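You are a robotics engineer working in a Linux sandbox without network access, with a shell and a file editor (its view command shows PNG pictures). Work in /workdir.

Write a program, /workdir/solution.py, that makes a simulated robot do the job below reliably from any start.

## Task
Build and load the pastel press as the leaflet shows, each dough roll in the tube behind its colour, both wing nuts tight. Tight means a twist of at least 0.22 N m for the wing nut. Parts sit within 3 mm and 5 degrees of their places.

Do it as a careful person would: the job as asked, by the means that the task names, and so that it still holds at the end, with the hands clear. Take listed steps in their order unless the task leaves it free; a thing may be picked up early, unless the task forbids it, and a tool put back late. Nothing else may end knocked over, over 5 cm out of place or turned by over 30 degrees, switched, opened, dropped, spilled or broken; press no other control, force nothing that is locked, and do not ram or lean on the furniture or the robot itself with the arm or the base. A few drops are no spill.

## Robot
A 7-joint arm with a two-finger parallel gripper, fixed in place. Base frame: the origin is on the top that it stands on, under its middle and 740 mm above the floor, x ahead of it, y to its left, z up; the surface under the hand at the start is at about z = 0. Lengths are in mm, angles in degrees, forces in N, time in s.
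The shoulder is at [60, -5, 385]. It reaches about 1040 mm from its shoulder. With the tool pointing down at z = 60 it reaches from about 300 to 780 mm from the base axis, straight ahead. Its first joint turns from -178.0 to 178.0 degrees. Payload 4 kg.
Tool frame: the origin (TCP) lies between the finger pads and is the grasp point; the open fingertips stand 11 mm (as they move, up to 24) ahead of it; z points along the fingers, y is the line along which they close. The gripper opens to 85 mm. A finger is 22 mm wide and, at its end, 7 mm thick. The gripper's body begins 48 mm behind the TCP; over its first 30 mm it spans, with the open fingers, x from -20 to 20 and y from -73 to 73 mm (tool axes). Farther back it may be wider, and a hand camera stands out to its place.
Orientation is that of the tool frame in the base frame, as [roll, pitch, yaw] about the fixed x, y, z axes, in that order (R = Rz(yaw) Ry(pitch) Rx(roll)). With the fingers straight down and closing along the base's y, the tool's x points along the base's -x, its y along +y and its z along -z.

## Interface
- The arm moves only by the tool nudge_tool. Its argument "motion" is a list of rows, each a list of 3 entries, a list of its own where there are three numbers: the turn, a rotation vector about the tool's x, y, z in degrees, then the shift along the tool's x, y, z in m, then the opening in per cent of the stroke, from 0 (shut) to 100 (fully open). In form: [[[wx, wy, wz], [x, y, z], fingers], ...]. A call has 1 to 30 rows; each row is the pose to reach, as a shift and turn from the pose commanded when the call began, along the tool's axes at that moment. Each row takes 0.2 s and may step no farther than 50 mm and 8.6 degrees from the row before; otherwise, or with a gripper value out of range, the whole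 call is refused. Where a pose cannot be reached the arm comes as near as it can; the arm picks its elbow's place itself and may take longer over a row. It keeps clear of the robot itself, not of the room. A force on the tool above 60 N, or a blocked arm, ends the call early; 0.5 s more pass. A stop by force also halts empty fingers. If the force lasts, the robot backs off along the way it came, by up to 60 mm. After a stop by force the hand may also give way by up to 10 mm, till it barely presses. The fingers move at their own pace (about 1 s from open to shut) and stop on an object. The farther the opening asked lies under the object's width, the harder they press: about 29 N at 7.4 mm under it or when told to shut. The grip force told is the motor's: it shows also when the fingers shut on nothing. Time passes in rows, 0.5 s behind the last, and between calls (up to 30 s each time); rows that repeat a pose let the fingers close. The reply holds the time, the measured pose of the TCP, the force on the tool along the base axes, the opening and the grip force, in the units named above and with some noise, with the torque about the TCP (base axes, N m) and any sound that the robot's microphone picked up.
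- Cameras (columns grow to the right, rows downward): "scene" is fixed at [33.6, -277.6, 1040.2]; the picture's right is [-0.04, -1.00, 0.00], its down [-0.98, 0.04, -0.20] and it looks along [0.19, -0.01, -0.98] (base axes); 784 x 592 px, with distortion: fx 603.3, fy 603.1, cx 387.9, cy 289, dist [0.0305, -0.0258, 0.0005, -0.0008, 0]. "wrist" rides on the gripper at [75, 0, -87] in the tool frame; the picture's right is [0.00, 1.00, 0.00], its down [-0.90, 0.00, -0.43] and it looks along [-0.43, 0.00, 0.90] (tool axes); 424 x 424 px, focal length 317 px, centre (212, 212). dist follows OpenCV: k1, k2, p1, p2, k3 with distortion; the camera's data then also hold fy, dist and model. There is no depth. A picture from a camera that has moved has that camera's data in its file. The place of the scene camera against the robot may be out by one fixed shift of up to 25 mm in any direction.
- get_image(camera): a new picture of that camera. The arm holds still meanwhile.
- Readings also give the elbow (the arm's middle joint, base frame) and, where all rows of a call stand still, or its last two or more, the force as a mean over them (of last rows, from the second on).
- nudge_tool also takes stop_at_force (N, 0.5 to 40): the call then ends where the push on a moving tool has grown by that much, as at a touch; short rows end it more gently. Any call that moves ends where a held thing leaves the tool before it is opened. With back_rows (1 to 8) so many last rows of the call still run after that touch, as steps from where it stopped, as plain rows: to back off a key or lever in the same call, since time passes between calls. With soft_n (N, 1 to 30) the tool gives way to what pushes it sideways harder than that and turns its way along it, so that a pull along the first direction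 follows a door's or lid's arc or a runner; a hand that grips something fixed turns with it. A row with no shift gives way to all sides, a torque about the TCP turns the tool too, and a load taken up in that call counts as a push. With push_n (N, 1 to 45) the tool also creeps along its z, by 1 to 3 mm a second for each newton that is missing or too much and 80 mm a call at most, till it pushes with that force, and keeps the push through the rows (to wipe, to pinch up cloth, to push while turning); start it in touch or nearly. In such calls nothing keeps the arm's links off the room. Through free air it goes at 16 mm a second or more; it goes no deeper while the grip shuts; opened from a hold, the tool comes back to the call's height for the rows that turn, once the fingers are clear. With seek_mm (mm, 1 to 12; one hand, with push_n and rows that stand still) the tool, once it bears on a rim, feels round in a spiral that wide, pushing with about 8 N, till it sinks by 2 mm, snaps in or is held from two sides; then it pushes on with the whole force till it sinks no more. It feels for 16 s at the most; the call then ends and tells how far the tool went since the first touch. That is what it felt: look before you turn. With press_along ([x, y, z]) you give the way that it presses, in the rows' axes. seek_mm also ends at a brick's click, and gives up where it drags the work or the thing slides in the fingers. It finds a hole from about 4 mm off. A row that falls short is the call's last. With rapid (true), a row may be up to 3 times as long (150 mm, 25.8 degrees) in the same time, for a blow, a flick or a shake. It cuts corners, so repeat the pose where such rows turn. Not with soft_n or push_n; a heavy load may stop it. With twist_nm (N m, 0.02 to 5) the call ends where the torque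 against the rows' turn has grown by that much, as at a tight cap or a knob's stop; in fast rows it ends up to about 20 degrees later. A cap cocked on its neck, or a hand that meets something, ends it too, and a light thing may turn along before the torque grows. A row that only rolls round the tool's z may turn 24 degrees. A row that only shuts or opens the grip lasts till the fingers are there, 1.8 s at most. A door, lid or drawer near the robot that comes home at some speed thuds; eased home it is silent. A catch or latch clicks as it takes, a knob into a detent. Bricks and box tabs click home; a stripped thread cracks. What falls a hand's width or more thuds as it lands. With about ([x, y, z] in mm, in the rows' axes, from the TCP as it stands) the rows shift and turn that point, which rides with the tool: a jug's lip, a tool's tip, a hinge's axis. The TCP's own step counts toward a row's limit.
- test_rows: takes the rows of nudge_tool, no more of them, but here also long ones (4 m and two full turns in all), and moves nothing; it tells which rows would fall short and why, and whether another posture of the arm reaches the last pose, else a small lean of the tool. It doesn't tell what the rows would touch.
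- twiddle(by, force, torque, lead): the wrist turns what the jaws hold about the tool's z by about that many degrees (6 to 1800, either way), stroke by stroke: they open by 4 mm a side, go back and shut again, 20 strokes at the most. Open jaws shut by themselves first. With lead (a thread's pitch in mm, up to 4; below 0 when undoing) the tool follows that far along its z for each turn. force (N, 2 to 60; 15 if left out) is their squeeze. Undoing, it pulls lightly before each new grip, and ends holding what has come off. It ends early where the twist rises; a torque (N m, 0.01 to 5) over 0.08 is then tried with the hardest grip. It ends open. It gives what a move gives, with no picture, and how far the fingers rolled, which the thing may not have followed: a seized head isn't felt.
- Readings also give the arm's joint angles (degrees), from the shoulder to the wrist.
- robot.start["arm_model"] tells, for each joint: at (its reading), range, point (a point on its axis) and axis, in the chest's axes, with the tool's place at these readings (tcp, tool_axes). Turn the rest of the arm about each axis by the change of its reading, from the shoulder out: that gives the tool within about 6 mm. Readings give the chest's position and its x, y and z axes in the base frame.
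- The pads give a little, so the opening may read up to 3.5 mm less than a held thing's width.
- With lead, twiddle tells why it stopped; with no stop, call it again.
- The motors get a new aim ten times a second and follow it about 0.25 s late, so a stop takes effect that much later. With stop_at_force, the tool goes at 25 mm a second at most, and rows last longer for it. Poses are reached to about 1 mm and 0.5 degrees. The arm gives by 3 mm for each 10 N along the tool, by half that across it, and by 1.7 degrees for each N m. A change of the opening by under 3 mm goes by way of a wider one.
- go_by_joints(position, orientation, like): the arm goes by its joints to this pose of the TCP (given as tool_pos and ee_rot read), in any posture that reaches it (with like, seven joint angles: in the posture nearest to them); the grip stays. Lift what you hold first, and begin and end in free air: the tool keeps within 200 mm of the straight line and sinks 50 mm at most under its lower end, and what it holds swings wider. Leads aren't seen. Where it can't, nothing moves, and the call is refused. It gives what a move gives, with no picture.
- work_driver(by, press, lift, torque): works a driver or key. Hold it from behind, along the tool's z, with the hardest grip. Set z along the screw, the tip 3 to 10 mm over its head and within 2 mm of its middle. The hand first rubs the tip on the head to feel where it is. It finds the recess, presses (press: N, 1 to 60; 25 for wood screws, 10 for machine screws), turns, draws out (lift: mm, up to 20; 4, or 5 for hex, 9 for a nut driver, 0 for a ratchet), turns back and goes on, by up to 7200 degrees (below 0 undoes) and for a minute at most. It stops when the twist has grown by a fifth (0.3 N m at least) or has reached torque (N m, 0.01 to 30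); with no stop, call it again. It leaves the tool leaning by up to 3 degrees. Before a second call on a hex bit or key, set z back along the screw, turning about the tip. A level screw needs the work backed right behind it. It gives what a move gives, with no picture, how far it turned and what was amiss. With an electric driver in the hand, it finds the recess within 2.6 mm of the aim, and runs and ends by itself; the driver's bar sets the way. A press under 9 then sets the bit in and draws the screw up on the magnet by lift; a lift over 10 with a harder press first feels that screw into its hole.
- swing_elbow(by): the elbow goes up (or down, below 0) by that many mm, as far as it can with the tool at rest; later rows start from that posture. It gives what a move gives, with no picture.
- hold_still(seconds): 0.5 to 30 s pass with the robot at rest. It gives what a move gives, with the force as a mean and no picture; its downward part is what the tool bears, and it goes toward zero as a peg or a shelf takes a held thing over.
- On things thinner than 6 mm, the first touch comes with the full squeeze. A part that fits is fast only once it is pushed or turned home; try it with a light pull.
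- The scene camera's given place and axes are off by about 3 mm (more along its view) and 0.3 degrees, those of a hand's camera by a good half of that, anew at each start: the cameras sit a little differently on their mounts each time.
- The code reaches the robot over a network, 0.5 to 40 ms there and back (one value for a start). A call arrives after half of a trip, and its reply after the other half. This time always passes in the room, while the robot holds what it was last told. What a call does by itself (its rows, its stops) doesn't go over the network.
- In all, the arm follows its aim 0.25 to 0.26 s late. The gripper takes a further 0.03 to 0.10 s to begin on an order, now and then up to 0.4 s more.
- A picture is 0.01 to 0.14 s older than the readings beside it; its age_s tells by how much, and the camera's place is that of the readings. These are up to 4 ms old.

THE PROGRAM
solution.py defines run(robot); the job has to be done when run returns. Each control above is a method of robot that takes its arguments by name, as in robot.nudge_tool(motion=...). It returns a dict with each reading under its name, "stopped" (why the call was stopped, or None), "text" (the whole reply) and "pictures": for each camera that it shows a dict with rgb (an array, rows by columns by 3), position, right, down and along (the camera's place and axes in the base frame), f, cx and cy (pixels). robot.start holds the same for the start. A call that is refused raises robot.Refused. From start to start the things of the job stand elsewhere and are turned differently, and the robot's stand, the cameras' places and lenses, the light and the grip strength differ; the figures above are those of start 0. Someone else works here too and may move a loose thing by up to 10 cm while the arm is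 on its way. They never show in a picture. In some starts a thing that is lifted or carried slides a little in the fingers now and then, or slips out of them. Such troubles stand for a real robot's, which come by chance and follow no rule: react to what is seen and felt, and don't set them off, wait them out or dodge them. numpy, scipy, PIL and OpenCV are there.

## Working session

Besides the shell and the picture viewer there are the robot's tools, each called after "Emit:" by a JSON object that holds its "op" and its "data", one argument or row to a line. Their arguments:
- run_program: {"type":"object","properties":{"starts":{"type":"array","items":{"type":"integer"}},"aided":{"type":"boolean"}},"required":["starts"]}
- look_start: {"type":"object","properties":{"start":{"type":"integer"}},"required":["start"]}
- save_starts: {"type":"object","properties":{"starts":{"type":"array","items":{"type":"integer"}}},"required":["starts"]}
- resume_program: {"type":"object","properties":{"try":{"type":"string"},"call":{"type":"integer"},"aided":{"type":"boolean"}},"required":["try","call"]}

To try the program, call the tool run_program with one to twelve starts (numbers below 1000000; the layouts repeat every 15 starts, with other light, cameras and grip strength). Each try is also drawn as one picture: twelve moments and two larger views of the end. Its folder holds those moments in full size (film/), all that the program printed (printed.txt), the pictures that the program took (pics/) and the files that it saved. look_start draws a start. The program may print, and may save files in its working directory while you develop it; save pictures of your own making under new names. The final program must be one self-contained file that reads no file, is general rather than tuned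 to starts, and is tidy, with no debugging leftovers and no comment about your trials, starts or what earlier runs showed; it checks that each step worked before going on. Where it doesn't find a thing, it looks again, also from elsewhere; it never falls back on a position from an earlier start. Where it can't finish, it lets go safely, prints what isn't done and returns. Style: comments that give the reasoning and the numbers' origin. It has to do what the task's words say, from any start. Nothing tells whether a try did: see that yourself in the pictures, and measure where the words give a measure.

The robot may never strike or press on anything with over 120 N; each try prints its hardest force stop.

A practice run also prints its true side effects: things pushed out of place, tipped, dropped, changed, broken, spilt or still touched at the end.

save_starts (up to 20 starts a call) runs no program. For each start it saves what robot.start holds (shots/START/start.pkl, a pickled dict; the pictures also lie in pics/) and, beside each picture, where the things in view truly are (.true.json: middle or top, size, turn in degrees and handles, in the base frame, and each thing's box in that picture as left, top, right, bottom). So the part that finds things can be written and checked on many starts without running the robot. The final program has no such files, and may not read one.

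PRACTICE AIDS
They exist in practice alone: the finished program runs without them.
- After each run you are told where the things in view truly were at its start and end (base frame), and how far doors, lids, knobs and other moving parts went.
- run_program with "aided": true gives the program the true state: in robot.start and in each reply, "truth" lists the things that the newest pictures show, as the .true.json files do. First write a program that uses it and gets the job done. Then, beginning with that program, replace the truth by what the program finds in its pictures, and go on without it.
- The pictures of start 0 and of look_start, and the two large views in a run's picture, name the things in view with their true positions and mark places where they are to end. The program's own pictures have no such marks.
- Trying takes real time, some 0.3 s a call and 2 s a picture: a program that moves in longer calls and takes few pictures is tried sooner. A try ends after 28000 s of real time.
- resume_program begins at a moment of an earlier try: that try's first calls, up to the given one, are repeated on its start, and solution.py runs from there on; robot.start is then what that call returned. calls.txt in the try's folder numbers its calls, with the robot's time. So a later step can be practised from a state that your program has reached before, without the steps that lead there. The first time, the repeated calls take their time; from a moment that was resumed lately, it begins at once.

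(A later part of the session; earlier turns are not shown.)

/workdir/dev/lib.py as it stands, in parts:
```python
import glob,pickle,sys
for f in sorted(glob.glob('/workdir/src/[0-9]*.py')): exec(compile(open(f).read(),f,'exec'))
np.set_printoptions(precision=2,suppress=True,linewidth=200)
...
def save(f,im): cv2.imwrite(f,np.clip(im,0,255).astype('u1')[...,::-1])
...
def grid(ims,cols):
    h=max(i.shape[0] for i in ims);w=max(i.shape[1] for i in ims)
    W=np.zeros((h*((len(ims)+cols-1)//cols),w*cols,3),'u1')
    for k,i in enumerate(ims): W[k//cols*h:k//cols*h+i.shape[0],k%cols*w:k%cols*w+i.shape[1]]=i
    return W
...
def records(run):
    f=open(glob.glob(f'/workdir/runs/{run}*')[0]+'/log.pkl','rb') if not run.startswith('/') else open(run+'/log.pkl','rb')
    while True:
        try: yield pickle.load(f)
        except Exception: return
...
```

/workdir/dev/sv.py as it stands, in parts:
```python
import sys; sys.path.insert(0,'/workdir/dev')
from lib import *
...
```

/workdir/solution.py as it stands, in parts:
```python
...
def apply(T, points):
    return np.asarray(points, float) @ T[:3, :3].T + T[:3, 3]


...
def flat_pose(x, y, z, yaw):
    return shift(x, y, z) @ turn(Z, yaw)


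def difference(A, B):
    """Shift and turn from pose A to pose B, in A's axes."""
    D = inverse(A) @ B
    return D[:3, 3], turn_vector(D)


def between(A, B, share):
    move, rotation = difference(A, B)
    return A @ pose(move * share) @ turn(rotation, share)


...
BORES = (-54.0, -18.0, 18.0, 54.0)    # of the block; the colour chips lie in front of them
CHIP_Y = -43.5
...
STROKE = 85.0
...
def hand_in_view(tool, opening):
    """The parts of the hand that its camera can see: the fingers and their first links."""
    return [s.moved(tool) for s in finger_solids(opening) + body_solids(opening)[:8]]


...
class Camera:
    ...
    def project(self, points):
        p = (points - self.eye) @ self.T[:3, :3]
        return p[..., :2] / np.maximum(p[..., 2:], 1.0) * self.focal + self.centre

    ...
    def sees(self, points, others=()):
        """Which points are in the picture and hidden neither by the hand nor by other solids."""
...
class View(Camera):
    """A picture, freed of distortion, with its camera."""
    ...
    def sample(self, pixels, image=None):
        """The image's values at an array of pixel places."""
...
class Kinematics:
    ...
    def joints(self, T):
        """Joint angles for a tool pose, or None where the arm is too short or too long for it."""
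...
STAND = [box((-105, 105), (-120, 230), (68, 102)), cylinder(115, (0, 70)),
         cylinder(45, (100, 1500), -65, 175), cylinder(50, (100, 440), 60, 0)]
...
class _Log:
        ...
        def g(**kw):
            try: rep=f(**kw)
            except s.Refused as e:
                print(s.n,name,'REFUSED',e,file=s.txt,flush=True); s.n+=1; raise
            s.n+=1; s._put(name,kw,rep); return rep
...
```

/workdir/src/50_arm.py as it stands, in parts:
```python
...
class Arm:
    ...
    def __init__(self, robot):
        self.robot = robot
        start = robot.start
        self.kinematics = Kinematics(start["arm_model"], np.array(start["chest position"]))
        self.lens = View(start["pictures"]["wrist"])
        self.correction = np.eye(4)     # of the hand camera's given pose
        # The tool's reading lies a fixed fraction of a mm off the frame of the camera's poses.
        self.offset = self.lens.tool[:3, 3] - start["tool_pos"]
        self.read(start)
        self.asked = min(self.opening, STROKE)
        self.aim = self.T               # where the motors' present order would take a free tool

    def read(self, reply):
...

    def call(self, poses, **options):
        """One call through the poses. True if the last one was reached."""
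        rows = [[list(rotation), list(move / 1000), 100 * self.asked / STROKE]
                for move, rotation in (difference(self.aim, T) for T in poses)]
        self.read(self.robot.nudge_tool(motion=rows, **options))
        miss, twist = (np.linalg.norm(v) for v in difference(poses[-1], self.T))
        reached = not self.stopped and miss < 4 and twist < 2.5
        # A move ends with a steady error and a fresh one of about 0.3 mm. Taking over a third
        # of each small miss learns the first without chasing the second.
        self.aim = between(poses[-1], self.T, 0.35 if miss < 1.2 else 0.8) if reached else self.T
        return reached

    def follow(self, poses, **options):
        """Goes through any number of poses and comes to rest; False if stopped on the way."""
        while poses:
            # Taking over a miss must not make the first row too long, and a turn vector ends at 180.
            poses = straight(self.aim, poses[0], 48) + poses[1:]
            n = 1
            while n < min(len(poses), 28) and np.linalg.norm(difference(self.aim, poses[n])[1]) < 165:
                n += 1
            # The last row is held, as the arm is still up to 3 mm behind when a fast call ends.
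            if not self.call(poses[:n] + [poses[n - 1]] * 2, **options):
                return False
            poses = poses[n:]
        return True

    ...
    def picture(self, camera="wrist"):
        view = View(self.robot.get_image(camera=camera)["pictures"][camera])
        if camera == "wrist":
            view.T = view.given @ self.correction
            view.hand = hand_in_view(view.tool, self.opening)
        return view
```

Emit:
{"op": "run_program", "data": {
  "starts": [17,19,20,21,22,23,24,25,26,27,28,29],
  "aided": true
}}

```text
start 17: the program ran to its end; ended at 12 s after 11 calls; force stops 0; side effects: none; picture: runs/009_start17/film.png
truly, at the start (base frame, mm): pastel press base middle [401.0, -94.0, 78.0], turned -45.0 degrees; plaster slab middle [199.0, 58.0, 16.0], turned -45.0 degrees; mould block middle [252.0, 118.0, 19.0], turned -45.0 degrees; pressure bar middle [279.0, 232.0, 16.0], turned 132.0 degrees; mould tube middle [585.0, -161.0, 36.0], turned -45.0 degrees; yellow dough roll middle [576.0, -316.0, 27.0], turned -45.0 degrees; ram middle [299.0, -259.0, 20.0], turned 112.0 degrees; mould tube middle [622.0, -197.0, 36.0], turned -45.0 degrees; blue dough roll middle [503.0, -243.0, 27.0], turned -45.0 degrees; ram middle [504.0, -42.0, 28.0], turned -77.0 degrees; mould tube middle [658.0, -234.0, 36.0], turned -45.0 degrees; brown dough roll middle [613.0, -353.0, 27.0], turned -45.0 degrees; ram middle [266.0, -186.0, 20.0], turned 82.0 degrees; mould tube middle [695.0, -271.0, 36.0], turned -45.0 degrees; white dough roll middle [540.0, -279.0, 27.0], turned -45.0 degrees; ram middle [555.0, -136.0, 28.0], turned -150.0 degrees
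truly, at the end (base frame, mm): pastel press base middle [401.0, -94.0, 78.0], turned -45.0 degrees; plaster slab middle [199.0, 58.0, 16.0], turned -45.0 degrees; mould block middle [252.0, 118.0, 19.0], turned -45.0 degrees; pressure bar middle [279.0, 232.0, 16.0], turned 132.0 degrees; mould tube middle [585.0, -161.0, 36.0], turned -45.0 degrees; yellow dough roll middle [576.0, -316.0, 27.0], turned -45.0 degrees; ram middle [299.0, -259.0, 20.0], turned 112.0 degrees; mould tube middle [622.0, -197.0, 36.0], turned -45.0 degrees; blue dough roll middle [503.0, -243.0, 27.0], turned -45.0 degrees; ram middle [504.0, -42.0, 28.0], turned -77.0 degrees; mould tube middle [658.0, -234.0, 36.0], turned -45.0 degrees; brown dough roll middle [613.0, -353.0, 27.0], turned -45.0 degrees; ram middle [266.0, -186.0, 20.0], turned 82.0 degrees; mould tube middle [695.0, -271.0, 36.0], turned -45.0 degrees; white dough roll middle [540.0, -279.0, 27.0], turned -45.0 degrees; ram middle [555.0, -136.0, 28.0], turned -150.0 degrees
False [-60.2 116.6 -64.4]True [-1.5  0.2 -0.6]True [ 0.4 -0.3 -0.4]False [-60.3 -20.3 -27.7]False [-251.7  192.2 -118.7]

start 19: the program ran to its end; ended at 17 s after 13 calls; force stops 0; side effects: none; picture: runs/009_start19/film.png
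truly, at the start (base frame, mm): pastel press base middle [181.0, -276.0, 77.0], turned -177.0 degrees; plaster slab middle [200.0, -92.0, 16.0], turned -91.0 degrees; mould block middle [280.0, -88.0, 19.0], turned -91.0 degrees; pressure bar middle [376.0, -14.0, 16.0], turned -87.0 degrees; mould tube middle [314.0, -520.0, 36.0], turned -91.0 degrees; yellow dough roll middle [197.0, -623.0, 27.0], turned -91.0 degrees; ram middle [325.0, -293.0, 28.0], turned 28.0 degrees; mould tube middle [313.0, -572.0, 36.0], turned -91.0 degrees; blue dough roll middle [198.0, -519.0, 27.0], turned -91.0 degrees; ram middle [117.0, -409.0, 20.0], turned 8.0 degrees; mould tube middle [313.0, -624.0, 36.0], turned -91.0 degrees; brown dough roll middle [196.0, -675.0, 27.0], turned -91.0 degrees; ram middle [40.0, -707.0, 20.0], turned -119.0 degrees; mould tube middle [312.0, -676.0, 36.0], turned -91.0 degrees; white dough roll middle [197.0, -571.0, 27.0], turned -91.0 degrees; ram middle [340.0, -462.0, 28.0], turned -138.0 degrees
truly, at the end (base frame, mm): pastel press base middle [181.0, -276.0, 77.0], turned -177.0 degrees; plaster slab middle [200.0, -92.0, 16.0], turned -91.0 degrees; mould block middle [280.0, -88.0, 19.0], turned -91.0 degrees; pressure bar middle [376.0, -14.0, 16.0], turned -87.0 degrees; mould tube middle [314.0, -520.0, 36.0], turned -91.0 degrees; yellow dough roll middle [197.0, -623.0, 27.0], turned -91.0 degrees; ram middle [325.0, -293.0, 28.0], turned 28.0 degrees; mould tube middle [313.0, -572.0, 36.0], turned -91.0 degrees; blue dough roll middle [198.0, -519.0, 27.0], turned -91.0 degrees; ram middle [117.0, -409.0, 20.0], turned 8.0 degrees; mould tube middle [313.0, -624.0, 36.0], turned -91.0 degrees; brown dough roll middle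 [196.0, -675.0, 27.0], turned -91.0 degrees; ram middle [40.0, -707.0, 20.0], turned -119.0 degrees; mould tube middle [312.0, -676.0, 36.0], turned -91.0 degrees; white dough roll middle [197.0, -571.0, 27.0], turned -91.0 degrees; ram middle [340.0, -462.0, 28.0], turned -138.0 degrees
True [-2.6 -0.7  0.5]True [ 1.2 -1.7 -0.2]False [ 3.8  2.7 -3.8]False [-0.4 -4.3  1.6]False [-1.  -0.2  3.9]True [-1.1  1.6 -1.6]

start 20: the program ran to its end; ended at 18 s after 11 calls; force stops 0; side effects: none; picture: runs/009_start20/film.png
truly, at the start (base frame, mm): pastel press base middle [331.0, -204.0, 74.0], turned -14.0 degrees; plaster slab middle [199.0, 58.0, 16.0], turned -45.0 degrees; mould block middle [252.0, 118.0, 19.0], turned -45.0 degrees; pressure bar middle [303.0, 197.0, 16.0], turned -29.0 degrees; mould tube middle [585.0, -161.0, 36.0], turned -45.0 degrees; yellow dough roll middle [576.0, -316.0, 27.0], turned -45.0 degrees; ram middle [526.0, -444.0, 20.0], turned -52.0 degrees; mould tube middle [622.0, -197.0, 36.0], turned -45.0 degrees; blue dough roll middle [503.0, -243.0, 27.0], turned -45.0 degrees; ram middle [564.0, -400.0, 20.0], turned -139.0 degrees; mould tube middle [658.0, -234.0, 36.0], turned -45.0 degrees; brown dough roll middle [613.0, -353.0, 27.0], turned -45.0 degrees; ram middle [651.0, -129.0, 28.0], turned -46.0 degrees; mould tube middle [695.0, -271.0, 36.0], turned -45.0 degrees; white dough roll middle [540.0, -279.0, 27.0], turned -45.0 degrees; ram middle [773.0, -155.0, 20.0], turned -99.0 degrees
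truly, at the end (base frame, mm): pastel press base middle [331.0, -204.0, 74.0], turned -14.0 degrees; plaster slab middle [199.0, 58.0, 16.0], turned -45.0 degrees; mould block middle [252.0, 118.0, 19.0], turned -45.0 degrees; pressure bar middle [303.0, 197.0, 16.0], turned -29.0 degrees; mould tube middle [585.0, -161.0, 36.0], turned -45.0 degrees; yellow dough roll middle [576.0, -316.0, 27.0], turned -45.0 degrees; ram middle [526.0, -444.0, 20.0], turned -52.0 degrees; mould tube middle [622.0, -197.0, 36.0], turned -45.0 degrees; blue dough roll middle [503.0, -243.0, 27.0], turned -45.0 degrees; ram middle [564.0, -400.0, 20.0], turned -139.0 degrees; mould tube middle [658.0, -234.0, 36.0], turned -45.0 degrees; brown dough roll middle [613.0, -353.0, 27.0], turned -45.0 degrees; ram middle [651.0, -129.0, 28.0], turned -46.0 degrees; mould tube middle [695.0, -271.0, 36.0], turned -45.0 degrees; white dough roll middle [540.0, -279.0, 27.0], turned -45.0 degrees; ram middle [773.0, -155.0, 20.0], turned -99.0 degrees
True [-1.1 -2.5  1.2]True [ 0.8  2.5 -1.2]True [-2.6 -1.8 -2.1]True [ 0.8 -0.1  1.5]True [ 1.3 -1.7  1.9]

start 21: the program ran to its end; ended at 16 s after 11 calls; force stops 0; side effects: none; picture: runs/009_start21/film.png
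truly, at the start (base frame, mm): pastel press base middle [354.0, 154.0, 76.0], turned -77.0 degrees; plaster slab middle [197.0, 134.0, 15.0], turned -90.0 degrees; mould block middle [95.0, 262.0, 19.0], turned 0.0 degrees; pressure bar middle [100.0, 332.0, 16.0], turned 0.0 degrees; mould tube middle [527.0, 300.0, 36.0], turned 0.0 degrees; yellow dough roll middle [631.0, 184.0, 27.0], turned 0.0 degrees; ram middle [236.0, 356.0, 28.0], turned 81.0 degrees; mould tube middle [579.0, 300.0, 36.0], turned 0.0 degrees; blue dough roll middle [527.0, 184.0, 27.0], turned 0.0 degrees; ram middle [628.0, 128.0, 20.0], turned 33.0 degrees; mould tube middle [631.0, 300.0, 36.0], turned 0.0 degrees; brown dough roll middle [683.0, 184.0, 27.0], turned 0.0 degrees; ram middle [555.0, 124.0, 10.0], turned 8.0 degrees; mould tube middle [683.0, 300.0, 36.0], turned 0.0 degrees; white dough roll middle [579.0, 184.0, 27.0], turned 0.0 degrees; ram middle [722.0, 346.0, 28.0], turned -111.0 degrees
truly, at the end (base frame, mm): pastel press base middle [354.0, 154.0, 76.0], turned -77.0 degrees; plaster slab middle [197.0, 134.0, 15.0], turned -90.0 degrees; mould block middle [95.0, 262.0, 19.0], turned 0.0 degrees; pressure bar middle [100.0, 332.0, 16.0], turned 0.0 degrees; mould tube middle [527.0, 300.0, 36.0], turned 0.0 degrees; yellow dough roll middle [631.0, 184.0, 27.0], turned 0.0 degrees; mould tube middle [579.0, 300.0, 36.0], turned 0.0 degrees; blue dough roll middle [527.0, 184.0, 27.0], turned 0.0 degrees; ram middle [628.0, 128.0, 20.0], turned 33.0 degrees; mould tube middle [631.0, 300.0, 36.0], turned 0.0 degrees; brown dough roll middle [683.0, 184.0, 27.0], turned 0.0 degrees; ram middle [555.0, 124.0, 10.0], turned 8.0 degrees; mould tube middle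 [683.0, 300.0, 36.0], turned 0.0 degrees; white dough roll middle [579.0, 184.0, 27.0], turned 0.0 degrees; ram middle [722.0, 346.0, 28.0], turned -111.0 degrees; wing nut middle [319.0, 331.0, 20.0], turned -119.0 degrees
True [-1.   0.   0.3]True [ 0.4 -1.1 -0.2]True [-0.4  0.7 -1.7]True [1.  1.  1.5]True [-0.1  1.1  0.9]

start 22: the program ran to its end; ended at 16 s after 11 calls; force stops 0; side effects: none; picture: runs/009_start22/film.png
truly, at the start (base frame, mm): pastel press base middle [350.0, 217.0, 78.0], turned 0.0 degrees; plaster slab middle [312.0, 73.0, 8.0], turned -19.0 degrees; mould block middle [95.0, 262.0, 19.0], turned 0.0 degrees; pressure bar middle [100.0, 332.0, 16.0], turned 0.0 degrees; mould tube middle [527.0, 300.0, 36.0], turned 0.0 degrees; yellow dough roll middle [631.0, 184.0, 27.0], turned 0.0 degrees; ram middle [593.0, 443.0, 20.0], turned -24.0 degrees; mould tube middle [579.0, 300.0, 36.0], turned 0.0 degrees; blue dough roll middle [527.0, 184.0, 27.0], turned 0.0 degrees; ram middle [552.0, 391.0, 20.0], turned 67.0 degrees; mould tube middle [631.0, 300.0, 36.0], turned 0.0 degrees; brown dough roll middle [683.0, 184.0, 27.0], turned 0.0 degrees; ram middle [666.0, 113.0, 10.0], turned -2.0 degrees; mould tube middle [683.0, 300.0, 36.0], turned 0.0 degrees; white dough roll middle [579.0, 184.0, 27.0], turned 0.0 degrees; ram middle [786.0, 143.0, 20.0], turned -23.0 degrees
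truly, at the end (base frame, mm): pastel press base middle [350.0, 217.0, 78.0], turned 0.0 degrees; plaster slab middle [312.0, 73.0, 8.0], turned -19.0 degrees; mould block middle [95.0, 262.0, 19.0], turned 0.0 degrees; pressure bar middle [100.0, 332.0, 16.0], turned 0.0 degrees; mould tube middle [527.0, 300.0, 36.0], turned 0.0 degrees; yellow dough roll middle [631.0, 184.0, 27.0], turned 0.0 degrees; ram middle [593.0, 443.0, 20.0], turned -24.0 degrees; mould tube middle [579.0, 300.0, 36.0], turned 0.0 degrees; blue dough roll middle [527.0, 184.0, 27.0], turned 0.0 degrees; ram middle [552.0, 391.0, 20.0], turned 67.0 degrees; mould tube middle [631.0, 300.0, 36.0], turned 0.0 degrees; brown dough roll middle [683.0, 184.0, 27.0], turned 0.0 degrees; ram middle [666.0, 113.0, 10.0], turned -2.0 degrees; mould tube middle [683.0, 300.0, 36.0], turned 0.0 degrees; white dough roll middle [579.0, 184.0, 27.0], turned 0.0 degrees; ram middle [786.0, 143.0, 20.0], turned -23.0 degrees
True [ 1.2 -1.1 -0.8]True [ 0.2 -2.   0.3]False [-4.6  3.7 -1.8]True [ 2.3 -1.5  1.1]True [ 1.8 -1.   0.4]

start 23: the program ran to its end; ended at 17 s after 13 calls; force stops 0; side effects: none; picture: runs/009_start23/film.png
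truly, at the start (base frame, mm): pastel press base middle [520.0, -91.0, 74.0], turned -77.0 degrees; plaster slab middle [700.0, -182.0, 16.0], turned 180.0 degrees; mould block middle [705.0, -262.0, 19.0], turned 180.0 degrees; pressure bar middle [700.0, -332.0, 16.0], turned 180.0 degrees; mould tube middle [273.0, -300.0, 36.0], turned 180.0 degrees; yellow dough roll middle [169.0, -184.0, 27.0], turned 180.0 degrees; ram middle [308.0, -261.0, 28.0], turned -15.0 degrees; mould tube middle [221.0, -300.0, 36.0], turned 180.0 degrees; blue dough roll middle [273.0, -184.0, 27.0], turned 180.0 degrees; ram middle [261.0, -391.0, 20.0], turned 42.0 degrees; mould tube middle [169.0, -300.0, 36.0], turned 180.0 degrees; brown dough roll middle [117.0, -184.0, 27.0], turned 180.0 degrees; ram middle [73.0, -249.0, 28.0], turned -130.0 degrees; mould tube middle [117.0, -300.0, 36.0], turned 180.0 degrees; white dough roll middle [221.0, -184.0, 27.0], turned 180.0 degrees; ram middle [309.0, -348.0, 28.0], turned 48.0 degrees
truly, at the end (base frame, mm): pastel press base middle [520.0, -91.0, 74.0], turned -77.0 degrees; plaster slab middle [700.0, -182.0, 16.0], turned 180.0 degrees; mould block middle [705.0, -262.0, 19.0], turned 180.0 degrees; pressure bar middle [700.0, -332.0, 16.0], turned 180.0 degrees; mould tube middle [273.0, -300.0, 36.0], turned 180.0 degrees; yellow dough roll middle [169.0, -184.0, 27.0], turned 180.0 degrees; ram middle [308.0, -261.0, 28.0], turned -15.0 degrees; mould tube middle [221.0, -300.0, 36.0], turned 180.0 degrees; blue dough roll middle [273.0, -184.0, 27.0], turned 180.0 degrees; mould tube middle [169.0, -300.0, 36.0], turned 180.0 degrees; brown dough roll middle [117.0, -184.0, 27.0], turned 180.0 degrees;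 ram middle [73.0, -249.0, 28.0], turned -130.0 degrees; mould tube middle [117.0, -300.0, 36.0], turned 180.0 degrees; white dough roll middle [221.0, -184.0, 27.0], turned 180.0 degrees; wing nut middle [532.0, -315.0, 20.0], turned -113.0 degrees; wing nut middle [372.0, -325.0, 20.0], turned 151.0 degrees
True [0.8 0.6 0.3]True [-0.1 -0.   0.1]True [-0.6  0.5  0.6]True [ 0.6 -0.2  1.3]True [ 1.3  0.5 -0.4]True [-0.5  0.6 -0.3]

start 24: the program ran to its end; ended at 19 s after 13 calls; force stops 0; side effects: none; picture: runs/009_start24/film.png
truly, at the start (base frame, mm): pastel press base middle [217.0, 450.0, 78.0], turned -90.0 degrees; plaster slab middle [182.0, 700.0, 16.0], turned -90.0 degrees; mould block middle [262.0, 705.0, 19.0], turned -90.0 degrees; pressure bar middle [332.0, 700.0, 16.0], turned -90.0 degrees; mould tube middle [300.0, 273.0, 36.0], turned -90.0 degrees; yellow dough roll middle [184.0, 169.0, 27.0], turned -90.0 degrees; ram middle [360.0, 252.0, 28.0], turned 84.0 degrees; mould tube middle [300.0, 221.0, 36.0], turned -90.0 degrees; blue dough roll middle [184.0, 273.0, 27.0], turned -90.0 degrees; ram middle [22.0, 405.0, 20.0], turned -129.0 degrees; mould tube middle [300.0, 169.0, 36.0], turned -90.0 degrees; brown dough roll middle [184.0, 117.0, 27.0], turned -90.0 degrees; ram middle [95.0, 525.0, 20.0], turned 166.0 degrees; mould tube middle [300.0, 117.0, 36.0], turned -90.0 degrees; white dough roll middle [184.0, 221.0, 27.0], turned -90.0 degrees; ram middle [342.0, 49.0, 10.0], turned -131.0 degrees
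truly, at the end (base frame, mm): pastel press base middle [217.0, 450.0, 78.0], turned -90.0 degrees; plaster slab middle [182.0, 700.0, 16.0], turned -90.0 degrees; mould block middle [262.0, 705.0, 19.0], turned -90.0 degrees; pressure bar middle [332.0, 700.0, 16.0], turned -90.0 degrees; mould tube middle [300.0, 273.0, 36.0], turned -90.0 degrees; yellow dough roll middle [184.0, 169.0, 27.0], turned -90.0 degrees; ram middle [360.0, 252.0, 28.0], turned 84.0 degrees; mould tube middle [300.0, 221.0, 36.0], turned -90.0 degrees; blue dough roll middle [184.0, 273.0, 27.0], turned -90.0 degrees; ram middle [22.0, 405.0, 20.0], turned -129.0 degrees; mould tube middle [300.0, 169.0, 36.0], turned -90.0 degrees; brown dough roll middle [184.0, 117.0, 27.0], turned -90.0 degrees; ram middle [95.0, 525.0, 20.0], turned 166.0 degrees; mould tube middle [300.0, 117.0, 36.0], turned -90.0 degrees; white dough roll middle [184.0, 221.0, 27.0], turned -90.0 degrees; ram middle [342.0, 49.0, 10.0], turned -131.0 degrees
True [-1.6  0.5  0.7]True [ 0.9 -1.1  0.8]True [-0.8 -2.2 -0.1]True [0.6 2.2 0.3]True [-0.   0.   1.2]True [ 1.4 -0.3 -3.4]

start 25: the program ran to its end; ended at 16 s after 11 calls; force stops 0; side effects: none; picture: runs/009_start25/film.png
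truly, at the start (base frame, mm): pastel press base middle [367.0, 129.0, 75.0], turned -85.0 degrees; plaster slab middle [242.0, 162.0, 16.0], turned -83.0 degrees; mould block middle [89.0, 272.0, 19.0], turned -2.0 degrees; pressure bar middle [96.0, 341.0, 16.0], turned -2.0 degrees; mould tube middle [522.0, 294.0, 36.0], turned -2.0 degrees; yellow dough roll middle [622.0, 174.0, 27.0], turned -2.0 degrees; ram middle [239.0, 317.0, 28.0], turned 127.0 degrees; mould tube middle [574.0, 292.0, 36.0], turned -2.0 degrees; blue dough roll middle [518.0, 178.0, 27.0], turned -2.0 degrees; ram middle [501.0, 88.0, 20.0], turned 140.0 degrees; mould tube middle [626.0, 290.0, 36.0], turned -2.0 degrees; brown dough roll middle [674.0, 173.0, 27.0], turned -2.0 degrees; ram middle [468.0, 365.0, 28.0], turned -170.0 degrees; mould tube middle [678.0, 289.0, 36.0], turned -2.0 degrees; white dough roll middle [570.0, 176.0, 27.0], turned -2.0 degrees; ram middle [632.0, 12.0, 20.0], turned 103.0 degrees
truly, at the end (base frame, mm): pastel press base middle [367.0, 129.0, 75.0], turned -85.0 degrees; plaster slab middle [242.0, 162.0, 16.0], turned -83.0 degrees; mould block middle [89.0, 272.0, 19.0], turned -2.0 degrees; pressure bar middle [96.0, 341.0, 16.0], turned -2.0 degrees; mould tube middle [522.0, 294.0, 36.0], turned -2.0 degrees; yellow dough roll middle [622.0, 174.0, 27.0], turned -2.0 degrees; mould tube middle [574.0, 292.0, 36.0], turned -2.0 degrees; blue dough roll middle [518.0, 178.0, 27.0], turned -2.0 degrees; ram middle [501.0, 88.0, 20.0], turned 140.0 degrees; mould tube middle [626.0, 290.0, 36.0], turned -2.0 degrees; brown dough roll middle [674.0, 173.0, 27.0], turned -2.0 degrees; ram middle [468.0, 365.0, 28.0], turned -170.0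 degrees; mould tube middle [678.0, 289.0, 36.0], turned -2.0 degrees; white dough roll middle [570.0, 176.0, 27.0], turned -2.0 degrees; ram middle [632.0, 12.0, 20.0], turned 103.0 degrees; wing nut middle [400.0, 336.0, 20.0], turned -129.0 degrees
True [0.3 0.6 0.3]True [2.6 0.3 0.9]True [-0.4  1.4  1.9]True [ 0.7 -0.7  0.2]True [ 1.   0.2 -0.2]

start 26: the program ran to its end; ended at 15 s after 11 calls; force stops 0; side effects: none; picture: runs/009_start26/film.png
truly, at the start (base frame, mm): pastel press base middle [164.0, -297.0, 77.0], turned -6.0 degrees; plaster slab middle [182.0, -100.0, 16.0], turned -90.0 degrees; mould block middle [262.0, -95.0, 19.0], turned -90.0 degrees; pressure bar middle [354.0, -5.0, 16.0], turned -95.0 degrees; mould tube middle [300.0, -527.0, 36.0], turned -90.0 degrees; yellow dough roll middle [184.0, -631.0, 27.0], turned -90.0 degrees; ram middle [108.0, -398.0, 20.0], turned -112.0 degrees; mould tube middle [300.0, -579.0, 36.0], turned -90.0 degrees; blue dough roll middle [184.0, -527.0, 27.0], turned -90.0 degrees; ram middle [371.0, -658.0, 28.0], turned 94.0 degrees; mould tube middle [300.0, -631.0, 36.0], turned -90.0 degrees; brown dough roll middle [184.0, -683.0, 27.0], turned -90.0 degrees; ram middle [20.0, -701.0, 20.0], turned 46.0 degrees; mould tube middle [300.0, -683.0, 36.0], turned -90.0 degrees; white dough roll middle [184.0, -579.0, 27.0], turned -90.0 degrees; ram middle [134.0, -496.0, 20.0], turned -176.0 degrees
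truly, at the end (base frame, mm): pastel press base middle [164.0, -297.0, 77.0], turned -6.0 degrees; plaster slab middle [182.0, -100.0, 16.0], turned -90.0 degrees; mould block middle [262.0, -95.0, 19.0], turned -90.0 degrees; pressure bar middle [354.0, -5.0, 16.0], turned -95.0 degrees; mould tube middle [300.0, -527.0, 36.0], turned -90.0 degrees; yellow dough roll middle [184.0, -631.0, 27.0], turned -90.0 degrees; ram middle [108.0, -398.0, 20.0], turned -112.0 degrees; mould tube middle [300.0, -579.0, 36.0], turned -90.0 degrees; blue dough roll middle [184.0, -527.0, 27.0], turned -90.0 degrees; ram middle [371.0, -658.0, 28.0], turned 94.0 degrees; mould tube middle [300.0, -631.0, 36.0], turned -90.0 degrees; brown dough roll middle [184.0, -683.0, 27.0], turned -90.0 degrees; ram middle [20.0, -701.0, 20.0], turned 46.0 degrees; mould tube middle [300.0, -683.0, 36.0], turned -90.0 degrees; white dough roll middle [184.0, -579.0, 27.0], turned -90.0 degrees; ram middle [134.0, -496.0, 20.0], turned -176.0 degrees
True [-0.6 -1.1  1. ]True [-0.9  0.9 -1.1]True [ 1.2 -0.1  1. ]True [-1.2 -0.1  1.1]True [ 1.3 -0.2 -1.1]

start 27: the program ran to its end; ended at 18 s after 11 calls; force stops 0; side effects: none; picture: runs/009_start27/film.png
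truly, at the start (base frame, mm): pastel press base middle [288.0, 103.0, 75.0], turned 59.0 degrees; plaster slab middle [-5.0, 397.0, 13.0], turned 176.0 degrees; mould block middle [45.0, 262.0, 19.0], turned 0.0 degrees; pressure bar middle [50.0, 332.0, 16.0], turned 0.0 degrees; mould tube middle [477.0, 300.0, 36.0], turned 0.0 degrees; yellow dough roll middle [581.0, 184.0, 27.0], turned 0.0 degrees; ram middle [442.0, 198.0, 28.0], turned 31.0 degrees; mould tube middle [529.0, 300.0, 36.0], turned 0.0 degrees; blue dough roll middle [477.0, 184.0, 27.0], turned 0.0 degrees; ram middle [644.0, 438.0, 20.0], turned 105.0 degrees; mould tube middle [581.0, 300.0, 36.0], turned 0.0 degrees; brown dough roll middle [633.0, 184.0, 27.0], turned 0.0 degrees; ram middle [676.0, 280.0, 28.0], turned -99.0 degrees; mould tube middle [633.0, 300.0, 36.0], turned 0.0 degrees; white dough roll middle [529.0, 184.0, 27.0], turned 0.0 degrees; ram middle [505.0, 346.0, 28.0], turned 86.0 degrees
truly, at the end (base frame, mm): pastel press base middle [288.0, 103.0, 75.0], turned 59.0 degrees; plaster slab middle [-5.0, 397.0, 13.0], turned 176.0 degrees; mould block middle [45.0, 262.0, 19.0], turned 0.0 degrees; pressure bar middle [50.0, 332.0, 16.0], turned 0.0 degrees; mould tube middle [477.0, 300.0, 36.0], turned 0.0 degrees; yellow dough roll middle [581.0, 184.0, 27.0], turned 0.0 degrees; ram middle [442.0, 198.0, 28.0], turned 31.0 degrees; mould tube middle [529.0, 300.0, 36.0], turned 0.0 degrees; blue dough roll middle [477.0, 184.0, 27.0], turned 0.0 degrees; ram middle [644.0, 438.0, 20.0], turned 105.0 degrees; mould tube middle [581.0, 300.0, 36.0], turned 0.0 degrees; brown dough roll middle [633.0, 184.0, 27.0], turned 0.0 degrees; ram middle [676.0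, 280.0, 28.0], turned -99.0 degrees; mould tube middle [633.0, 300.0, 36.0], turned 0.0 degrees; white dough roll middle [529.0, 184.0, 27.0], turned 0.0 degrees; ram middle [505.0, 346.0, 28.0], turned 86.0 degrees
True [-0.1  0.3  0.9]True [ 1.2 -0.6 -0.9]True [ 1.  -1.4 -1.3]False [ 0.5 -0.2  5.9]True [-1.  2. -0.]

start 28: the program ran to its end; ended at 16 s after 11 calls; force stops 0; side effects: none; picture: runs/009_start28/film.png
truly, at the start (base frame, mm): pastel press base middle [144.0, -292.0, 76.0], turned 0.0 degrees; plaster slab middle [176.0, -89.0, 16.0], turned -89.0 degrees; mould block middle [256.0, -83.0, 19.0], turned -89.0 degrees; pressure bar middle [342.0, -68.0, 16.0], turned -77.0 degrees; mould tube middle [298.0, -514.0, 36.0], turned -89.0 degrees; yellow dough roll middle [183.0, -619.0, 27.0], turned -89.0 degrees; ram middle [326.0, -459.0, 28.0], turned -128.0 degrees; mould tube middle [298.0, -566.0, 36.0], turned -89.0 degrees; blue dough roll middle [182.0, -515.0, 27.0], turned -89.0 degrees; ram middle [336.0, -650.0, 28.0], turned -165.0 degrees; mould tube middle [299.0, -618.0, 36.0], turned -89.0 degrees; brown dough roll middle [183.0, -671.0, 27.0], turned -89.0 degrees; ram middle [198.0, -715.0, 28.0], turned -154.0 degrees; mould tube middle [299.0, -670.0, 36.0], turned -89.0 degrees; white dough roll middle [182.0, -567.0, 27.0], turned -89.0 degrees; ram middle [394.0, -498.0, 20.0], turned 169.0 degrees
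truly, at the end (base frame, mm): pastel press base middle [144.0, -292.0, 76.0], turned 0.0 degrees; plaster slab middle [176.0, -89.0, 16.0], turned -89.0 degrees; mould block middle [256.0, -83.0, 19.0], turned -89.0 degrees; pressure bar middle [342.0, -68.0, 16.0], turned -77.0 degrees; mould tube middle [298.0, -514.0, 36.0], turned -89.0 degrees; yellow dough roll middle [183.0, -619.0, 27.0], turned -89.0 degrees; ram middle [326.0, -459.0, 28.0], turned -128.0 degrees; mould tube middle [298.0, -566.0, 36.0], turned -89.0 degrees; blue dough roll middle [182.0, -515.0, 27.0], turned -89.0 degrees; ram middle [336.0, -650.0, 28.0], turned -165.0 degrees; mould tube middle [299.0, -618.0, 36.0], turned -89.0 degrees; brown dough roll middle [183.0, -671.0, 27.0], turned -89.0 degrees; ram middle [198.0, -715.0, 28.0], turned -154.0 degrees; mould tube middle [299.0, -670.0, 36.0], turned -89.0 degrees; white dough roll middle [182.0, -567.0, 27.0], turned -89.0 degrees; wing nut middle [337.0, -234.0, 20.0], turned -158.0 degrees
True [0.4 0.2 1.7]True [ 0.9 -0.8 -1.7]True [-0.5  0.8  0.3]True [-0.4 -1.1 -1.4]True [-1.3 -1.   1.4]

start 29: the program ran to its end; ended at 16 s after 11 calls; force stops 0; side effects: none; picture: runs/009_start29/film.png
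truly, at the start (base frame, mm): pastel press base middle [312.0, -62.0, 77.0], turned 50.0 degrees; plaster slab middle [164.0, 93.0, 16.0], turned -45.0 degrees; mould block middle [274.0, 272.0, 17.0], turned -45.0 degrees; pressure bar middle [270.0, 199.0, 16.0], turned -45.0 degrees; mould tube middle [549.0, -125.0, 36.0], turned -45.0 degrees; yellow dough roll middle [541.0, -281.0, 27.0], turned -45.0 degrees; ram middle [537.0, 24.0, 20.0], turned 10.0 degrees; mould tube middle [586.0, -162.0, 36.0], turned -45.0 degrees; blue dough roll middle [467.0, -207.0, 27.0], turned -45.0 degrees; ram middle [371.0, -215.0, 20.0], turned 129.0 degrees; mould tube middle [623.0, -199.0, 36.0], turned -45.0 degrees; brown dough roll middle [578.0, -318.0, 27.0], turned -45.0 degrees; ram middle [609.0, -64.0, 20.0], turned -47.0 degrees; mould tube middle [660.0, -235.0, 36.0], turned -45.0 degrees; white dough roll middle [504.0, -244.0, 27.0], turned -45.0 degrees; ram middle [517.0, -451.0, 20.0], turned 128.0 degrees
truly, at the end (base frame, mm): pastel press base middle [312.0, -62.0, 77.0], turned 50.0 degrees; plaster slab middle [164.0, 93.0, 16.0], turned -45.0 degrees; mould block middle [274.0, 272.0, 17.0], turned -45.0 degrees; pressure bar middle [270.0, 199.0, 16.0], turned -45.0 degrees; mould tube middle [549.0, -125.0, 36.0], turned -45.0 degrees; yellow dough roll middle [541.0, -281.0, 27.0], turned -45.0 degrees; mould tube middle [586.0, -162.0, 36.0], turned -45.0 degrees; blue dough roll middle [467.0, -207.0, 27.0], turned -45.0 degrees; ram middle [371.0, -215.0, 20.0], turned 129.0 degrees; mould tube middle [623.0, -199.0, 36.0], turned -45.0 degrees; brown dough roll middle [578.0, -318.0, 27.0], turned -45.0 degrees; mould tube middle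 [660.0, -235.0, 36.0], turned -45.0 degrees; white dough roll middle [504.0, -244.0, 27.0], turned -45.0 degrees; ram middle [517.0, -451.0, 20.0], turned 128.0 degrees; wing nut middle [408.0, 54.0, 20.0], turned -65.0 degrees; wing nut middle [527.0, -93.0, 20.0], turned -135.0 degrees
True [-0.1 -0.3 -1.3]True [ 0.6 -0.7  2.1]True [-2.2 -0.3  1.7]True [-0.1 -1.  -1.5]True [ 0.   0.9 -2.4]
```

```bash
cd /workdir; grep nudge runs/009_start17/log.txt | sed 's/| truth.*//' | cut -c1-700; echo; grep nudge runs/009_start27/log.txt | sed 's/| truth.*//'| cut -c1-420 | sed -n 4p
```

```text
1 nudge_tool {'rows': 12, 'last': [[13.3, 23.2, -59.1], [-155.36, -225.16, 46.3], 100.0]} => t: 3.7 | tool_pos: [604.7, -105.5, 311.1] | ee_rot: [-173.6, -8.9, -151.2] | contact_force: [-0.8, -0.2, -0.2] | wrist_torque: [0.03, 0.01, 0.01] | grip_width: 85.0 | finger_force: 0.1 | joint angles: [-32.8, 73.2, -102.5, 65.2, 85.3, 117.5, 175.6] | out of reach, approached as far as the arm can: row 5 (row 5: joint 6, 7 at its end (1 is at the shoulder); short by 17.0 mm and 4.0 degrees)
3 nudge_tool {'rows': 6, 'last': [[-6.0, 16.5, -2.1], [84.27, 134.79, 30.98], 100.0]} => t: 5.7 | tool_pos: [464.0, -33.7, 278.8] | ee_rot: [-179.5, -25.6, -150.2] | contact_force: [0.1, -0.1, 0.6] | mean force: [-0.6, 0.44, -0.04] | wrist_torque: [-0.02, 0.02, 0.0] | grip_width: 85.0 | finger_force: 0.0 | joint angles: [-31.3, 64.1, -82.1, 83.1, 55.0, 110.2, 159.7]
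5 nudge_tool {'rows': 12, 'last': [[25.6, -0.3, -54.3], [86.65, 315.38, 39.21], 100.0]} => t: 8.8 | tool_pos: [223.9, 191.4, 279.4] | ee_rot: [-179.9, -25.4, -90.3] | contact_force: [0.3, 0.6, -0.6] | mean force: [-0.75, -0.03, -0.07] | wrist_torque: [-0.02, -0.01, -0.03] | grip_width: 85.0 | finger_force: 0.0 | joint angles: [13.9, 57.5, -91.3, 113.9, 44.9, 99.4, 145.1]
7 nudge_tool {'rows': 12, 'last': [[0.0, 0.0, -0.1], [305.83, -86.66, 145.89], 100.0]} => t: 11.5 | tool_pos: [330.2, -81.1, 277.9] | ee_rot: [-178.7, -24.2, -91.4] | contact_force: [0.1, 0.7, -0.2] | wrist_torque: [-0.03, -0.01, 0.0] | grip_width: 85.0 | finger_force: 0.1 | joint angles: [-40.7, 69.6, -112.3, 129.2, 59.5, 117.4, 175.4] | out of reach, approached as far as the arm can: row 9 (row 9: joint 6, 7 at its end (1 is at the shoulder); short by 35.0 mm and 1.0 degrees)
9 nudge_tool {'rows': 11, 'last': [[-0.7, 1.3, -1.3], [249.24, -196.81, 115.43], 100.0]} => t: 12.4 | tool_pos: [330.7, -80.4, 277.7] | ee_rot: [-178.7, -24.3, -91.4] | contact_force: [-0.5, 0.5, -0.3] | wrist_torque: [0.02, 0.01, 0.01] | grip_width: 85.0 | finger_force: 0.1 | joint angles: [-40.6, 69.6, -112.1, 129.0, 59.7, 117.5, 175.4] | out of reach, approached as far as the arm can: row 1 (row 1: joint 6, 7 at its end (1 is at the shoulder); short by 34.0 mm and 0.0 degrees)

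7 nudge_tool {'rows': 11, 'last': [[-12.9, 0.2, 27.1], [-268.47, -193.91, -125.29], 100.0]} => t: 14.9 | tool_pos: [315.6, 92.8, 273.7] | ee_rot: [-180.0, -25.8, 150.1] | contact_force: [0.1, -0.3, -0.5] | mean force: [0.15, -1.0, 0.02] | wrist_torque: [-0.03, 0.01, -0.06] | grip_width: 85.4 | finger_force: 0.0 | joint angles: [5.9, 21.3, 2.8, 114.3, -16.0, 67.4, 156.2]
```

```bash
cd /workdir; ls -ld --time-style=full-iso runs/009_start*/film.png runs/009_start17/solution.py | awk '{print $7,$9}' | sort | sed -n '1,3p;13p'; python3 - <<'E'
s=open('src/50_arm.py').read()
s=s.replace('''        self.aim = self.T               # where the motors' present order would take a free tool
''','''        self.aim = self.T               # where the motors' present order takes a free tool
        self.axes = self.T[:3, :3]      # of that order itself, along which the rows count
''')
a=s.index('    def call('); b=s.index('    def follow(')
s=s[:a]+'''    def call(self, poses, **options):
        """One call through the poses. True if the last one was reached."""
        rows = [[list(difference(self.aim, T)[1]), list((T - self.aim)[:3, 3] @ self.axes / 1000),
                 100 * self.asked / STROKE] for T in poses]
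        self.read(self.robot.nudge_tool(motion=rows, **options))
        return self.arrive(poses[-1], self.axes @ self.aim[:3, :3].T @ poses[-1][:3, :3])

    def arrive(self, goal, axes):
        miss, twist = (np.linalg.norm(v) for v in difference(goal, self.T))
        if self.stopped or miss > 6 or twist > 3:
            self.aim, self.axes = self.T, self.T[:3, :3]
            return False
        # A move ends with a steady error and a fresh one of about 0.3 mm. Taking over a third
        # of each small miss learns the first without chasing the second.
        self.aim, self.axes = between(goal, self.T, 0.35 if miss < 1.2 else 0.8), axes
        return True

    def by_joints(self, T):
        """Goes to T in the posture that the ways are planned with; rows let the elbow drift."""
        angles = Rotation.from_matrix(T[:3, :3]).as_euler("xyz", degrees=True)
        self.read(self.robot.go_by_joints(position=list(T[:3, 3] - self.offset), orientation=list(angles),
                                          like=list(self.kinematics.joints(T))))
        return self.arrive(T, T[:3, :3])

'''+s[b:]
s=s.replace('''            # The last row is held, as the arm is still up to 3 mm behind when a fast call ends.
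''','''            # The last row is held, so that the arm is at rest when the readings are taken.
''')
open('src/50_arm.py','w').write(s)
E
cat > dev/col.py <<'E'
import sys; sys.path.insert(0,'/workdir/dev')
from lib import *
import json
# colours of the parts against the table's in the same picture
def feats(rgb):
    l=np.log(rgb+8); return np.stack([l.mean(-1),l[...,0]-l[...,1],l[...,2]-l[...,1]],-1)
R={}
for d in sorted(glob.glob('runs/00[89]_*')):
    recs=list(records('/workdir/'+d)); truth={}
    th=recs[0][3]['truth']
    nuts=[t for r in recs for t in r[3].get('truth',[]) if 'nut' in t['name']]
    for n,name,kw,r in recs:
        if name!='get_image' or 'wrist' not in r['pictures']: continue
        v=View(r['pictures']['wrist']); v.hand=hand_in_view(v.tool,85)
        F=feats(v.smooth); g=(F[...,1]<-0.1)&(F[...,2]<0.05)
        if g.mean()<0.03: continue
        tab=np.median(F[g],0); R.setdefault('table',[]).append(tab)
        def put(k,P):
            P=np.atleast_2d(P)
            if v.sees(P,STAND).all(): R.setdefault(k,[]).append(np.median(v.sample(v.project(P),F),0)-tab)
        for t in th+nuts[:1]:
            T=flat_pose(*t['centre'][:2],t['foot_top_z'][1],t['yaw']); k=t['name']
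            if 'base' in k:
                put('base',apply(T,[(x,0,-122) for x in (-30,0,30)]))
                for x in BORES: put(f'chip{x}',apply(T,(x,CHIP_Y,-122)))
            elif 'block' in k: put('block',apply(T,[(x,y,0) for x in (-74,74) for y in (-10,10)]))
            elif 'tube' in k: put('rack',apply(T,(0,-32,-45)))
            elif 'nut' in k: put('nut',apply(T,[(0,8,-12),(0,-8,-12)]))
            elif k=='ram' and t['tilt']>5: pass
            else: put(k,apply(T,(0,0,0)))
        rolls=[t for t in th if 'brown' in t['name']][0]; T=flat_pose(*rolls['centre'][:2],8,rolls['yaw'])
        put('board',apply(T,[(-78,165,0),(-20,165,0),(-130,165,0)]))
for k,a in R.items():
    a=np.array(a); print('%-18s'%k,len(a),*[np.percentile(a[:,i],[3,20,50,80,97]) for i in range(3)])
E
python3 dev/col.py
```

```text
00:00:00.000000000 runs/009_start17/film.png
00:00:00.000000000 runs/009_start19/film.png
00:00:00.000000000 runs/009_start20/film.png
16:36:50.252379793 runs/009_start17/solution.py
table              81 [4.39 4.5  4.63 4.74 4.94] [-0.2  -0.19 -0.17 -0.14 -0.12] [-0.18 -0.13 -0.1  -0.06 -0.05]
rack               149 [0.08 0.2  0.31 0.4  0.56] [0.34 0.36 0.37 0.39 0.41] [-0.28 -0.26 -0.22 -0.18 -0.15]
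yellow dough roll  30 [0.03 0.11 0.18 0.27 0.34] [0.38 0.42 0.43 0.44 0.45] [-0.81 -0.78 -0.77 -0.74 -0.7 ]
blue dough roll    45 [-0.18 -0.08 -0.02  0.07  0.1 ] [-0.07 -0.04 -0.03 -0.02  0.02] [0.82 0.84 0.86 0.87 0.9 ]
ram                110 [-0.59 -0.51 -0.4  -0.29 -0.11] [0.1  0.13 0.15 0.17 0.18] [0.09 0.11 0.13 0.14 0.17]
brown dough roll   29 [-0.31 -0.22 -0.16 -0.08  0.01] [0.72 0.74 0.75 0.76 0.78] [-0.19 -0.15 -0.14 -0.12 -0.1 ]
white dough roll   37 [0.58 0.65 0.72 0.82 0.88] [0.14 0.16 0.18 0.19 0.2 ] [0.05 0.06 0.07 0.09 0.11]
board              26 [0.02 0.41 0.49 0.54 0.79] [0.21 0.25 0.27 0.28 0.31] [-0.15 -0.13 -0.1  -0.1  -0.03]
base               30 [-0.28 -0.2  -0.11 -0.04  0.01] [-0.06 -0.05 -0.03 -0.01  0.01] [0.05 0.05 0.06 0.08 0.13]
chip-54.0          30 [0.06 0.18 0.27 0.32 0.44] [0.39 0.4  0.41 0.42 0.43] [-0.86 -0.8  -0.76 -0.71 -0.65]
chip-18.0          31 [-0.16 -0.03  0.05  0.09  0.21] [-0.09 -0.05 -0.04 -0.01  0.02] [0.74 0.82 0.85 0.89 0.91]
chip18.0           31 [-0.28 -0.15 -0.05  0.02  0.05] [0.68 0.71 0.73 0.76 0.77] [-0.2  -0.17 -0.15 -0.12 -0.06]
chip54.0           30 [0.58 0.69 0.76 0.85 0.88] [0.13 0.16 0.17 0.18 0.19] [0.05 0.06 0.07 0.08 0.1 ]
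plaster slab       31 [0.59 0.67 0.75 0.85 0.89] [0.17 0.17 0.18 0.19 0.19] [0.05 0.06 0.07 0.07 0.08]
block              18 [-0.25 -0.01  0.09  0.16  0.2 ] [0.35 0.36 0.38 0.4  0.45] [-0.13 -0.06 -0.03 -0.02  0.02]
pressure bar       26 [0.49 0.58 0.81 0.92 1.04] [0.11 0.15 0.17 0.18 0.18] [0.08 0.09 0.1  0.13 0.17]
nut                22 [0.05 0.33 0.58 0.76 0.85] [0.11 0.16 0.18 0.19 0.22] [0.03 0.07 0.09 0.12 0.15]
```

```bash
cd /workdir; cat > dev/col2.py <<'E'
import sys; sys.path.insert(0,'/workdir/dev')
from lib import *
ims=[]
for d in sorted(glob.glob('runs/009_*')):
    recs=[r for n,name,kw,r in records('/workdir/'+d) if name=='get_image' and 'wrist' in r['pictures']]
    ims.append(recs[1]['pictures']['wrist']['rgb'])
    out=[]
    for r in recs:
        v=View(r['pictures']['wrist']); l=np.log(v.smooth+8); F=np.stack([l.mean(-1),l[...,0]-l[...,1],l[...,2]-l[...,1]],-1)
        g=(F[...,1]<-0.1)&(F[...,2]<0.05); out.append(np.median(F[g],0))
    print(d,v.focal[0],np.round(np.array(out).T,2).tolist())
save('v/a.png',grid(ims,4))
E
python3 dev/col2.py
```

```text
runs/009_start17 316.7 [[4.570000171661377, 4.679999828338623, 4.480000019073486, 4.650000095367432, 4.630000114440918], [-0.1599999964237213, -0.1599999964237213, -0.15000000596046448, -0.1599999964237213, -0.1599999964237213], [-0.029999999329447746, -0.05999999865889549, -0.05999999865889549, -0.05000000074505806, -0.05000000074505806]]
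runs/009_start19 316.7 [[4.570000171661377, 4.510000228881836, 4.400000095367432, 4.389999866485596, 4.679999828338623, 4.730000019073486], [-0.20000000298023224, -0.20000000298023224, -0.20000000298023224, -0.20000000298023224, -0.20999999344348907, -0.20000000298023224], [-0.07000000029802322, -0.05999999865889549, -0.07000000029802322, -0.05999999865889549, -0.05999999865889549, -0.07000000029802322]]
runs/009_start20 316.7 [[4.75, 4.730000019073486, 4.650000095367432, 4.690000057220459, 5.010000228881836], [-0.1599999964237213, -0.1599999964237213, -0.1599999964237213, -0.12999999523162842, -0.11999999731779099], [-0.09000000357627869, -0.09000000357627869, -0.07999999821186066, -0.10000000149011612, -0.10999999940395355]]
runs/009_start21 316.7 [[4.730000019073486, 4.690000057220459, 4.5, 4.659999847412109, 4.860000133514404], [-0.17000000178813934, -0.17000000178813934, -0.1599999964237213, -0.17000000178813934, -0.18000000715255737], [-0.05000000074505806, -0.05000000074505806, -0.05000000074505806, -0.05000000074505806, -0.05000000074505806]]
runs/009_start22 316.7 [[4.489999771118164, 4.429999828338623, 4.320000171661377, 4.590000152587891, 4.579999923706055], [-0.18000000715255737, -0.17000000178813934, -0.18000000715255737, -0.14000000059604645, -0.15000000596046448], [-0.10999999940395355, -0.10999999940395355, -0.10999999940395355, -0.14000000059604645, -0.12999999523162842]]
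runs/009_start23 316.7 [[4.679999828338623, 4.75, 4.639999866485596, 4.710000038146973, 4.699999809265137, 4.670000076293945], [-0.14000000059604645, -0.14000000059604645, -0.12999999523162842, -0.15000000596046448, -0.1599999964237213, -0.15000000596046448], [-0.14000000059604645, -0.15000000596046448, -0.1599999964237213, -0.14000000059604645, -0.12999999523162842, -0.12999999523162842]]
runs/009_start24 316.7 [[4.53000020980835, 4.380000114440918, 4.53000020980835, 4.610000133514404, 4.5, 4.440000057220459], [-0.11999999731779099, -0.14000000059604645, -0.11999999731779099, -0.11999999731779099, -0.14000000059604645, -0.14000000059604645], [-0.1599999964237213, -0.1599999964237213, -0.1899999976158142, -0.17000000178813934, -0.1599999964237213, -0.1599999964237213]]
runs/009_start25 316.7 [[4.599999904632568, 4.5, 4.429999828338623, 4.619999885559082, 4.599999904632568], [-0.20000000298023224, -0.1899999976158142, -0.1899999976158142, -0.20000000298023224, -0.20999999344348907], [-0.10999999940395355, -0.11999999731779099, -0.11999999731779099, -0.10000000149011612, -0.10000000149011612]]
runs/009_start26 316.7 [[4.769999980926514, 4.599999904632568, 4.519999980926514, 4.769999980926514, 4.730000019073486], [-0.10999999940395355, -0.14000000059604645, -0.15000000596046448, -0.15000000596046448, -0.11999999731779099], [-0.20000000298023224, -0.17000000178813934, -0.1599999964237213, -0.1599999964237213, -0.18000000715255737]]
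runs/009_start27 316.7 [[4.949999809265137, 4.760000228881836, 4.699999809265137, 4.869999885559082, 4.920000076293945], [-0.12999999523162842, -0.12999999523162842, -0.11999999731779099, -0.12999999523162842, -0.12999999523162842], [-0.10999999940395355, -0.10999999940395355, -0.11999999731779099, -0.10999999940395355, -0.10000000149011612]]
runs/009_start28 316.7 [[4.710000038146973, 4.590000152587891, 4.510000228881836, 4.789999961853027, 4.75], [-0.1899999976158142, -0.1899999976158142, -0.18000000715255737, -0.1899999976158142, -0.20000000298023224], [-0.07999999821186066, -0.09000000357627869, -0.10000000149011612, -0.07999999821186066, -0.07000000029802322]]
runs/009_start29 316.7 [[4.610000133514404, 4.639999866485596, 4.409999847412109, 4.639999866485596, 4.659999847412109], [-0.1899999976158142, -0.1899999976158142, -0.1899999976158142, -0.1899999976158142, -0.1899999976158142], [-0.10999999940395355, -0.10999999940395355, -0.10999999940395355, -0.10000000149011612, -0.10000000149011612]]
```

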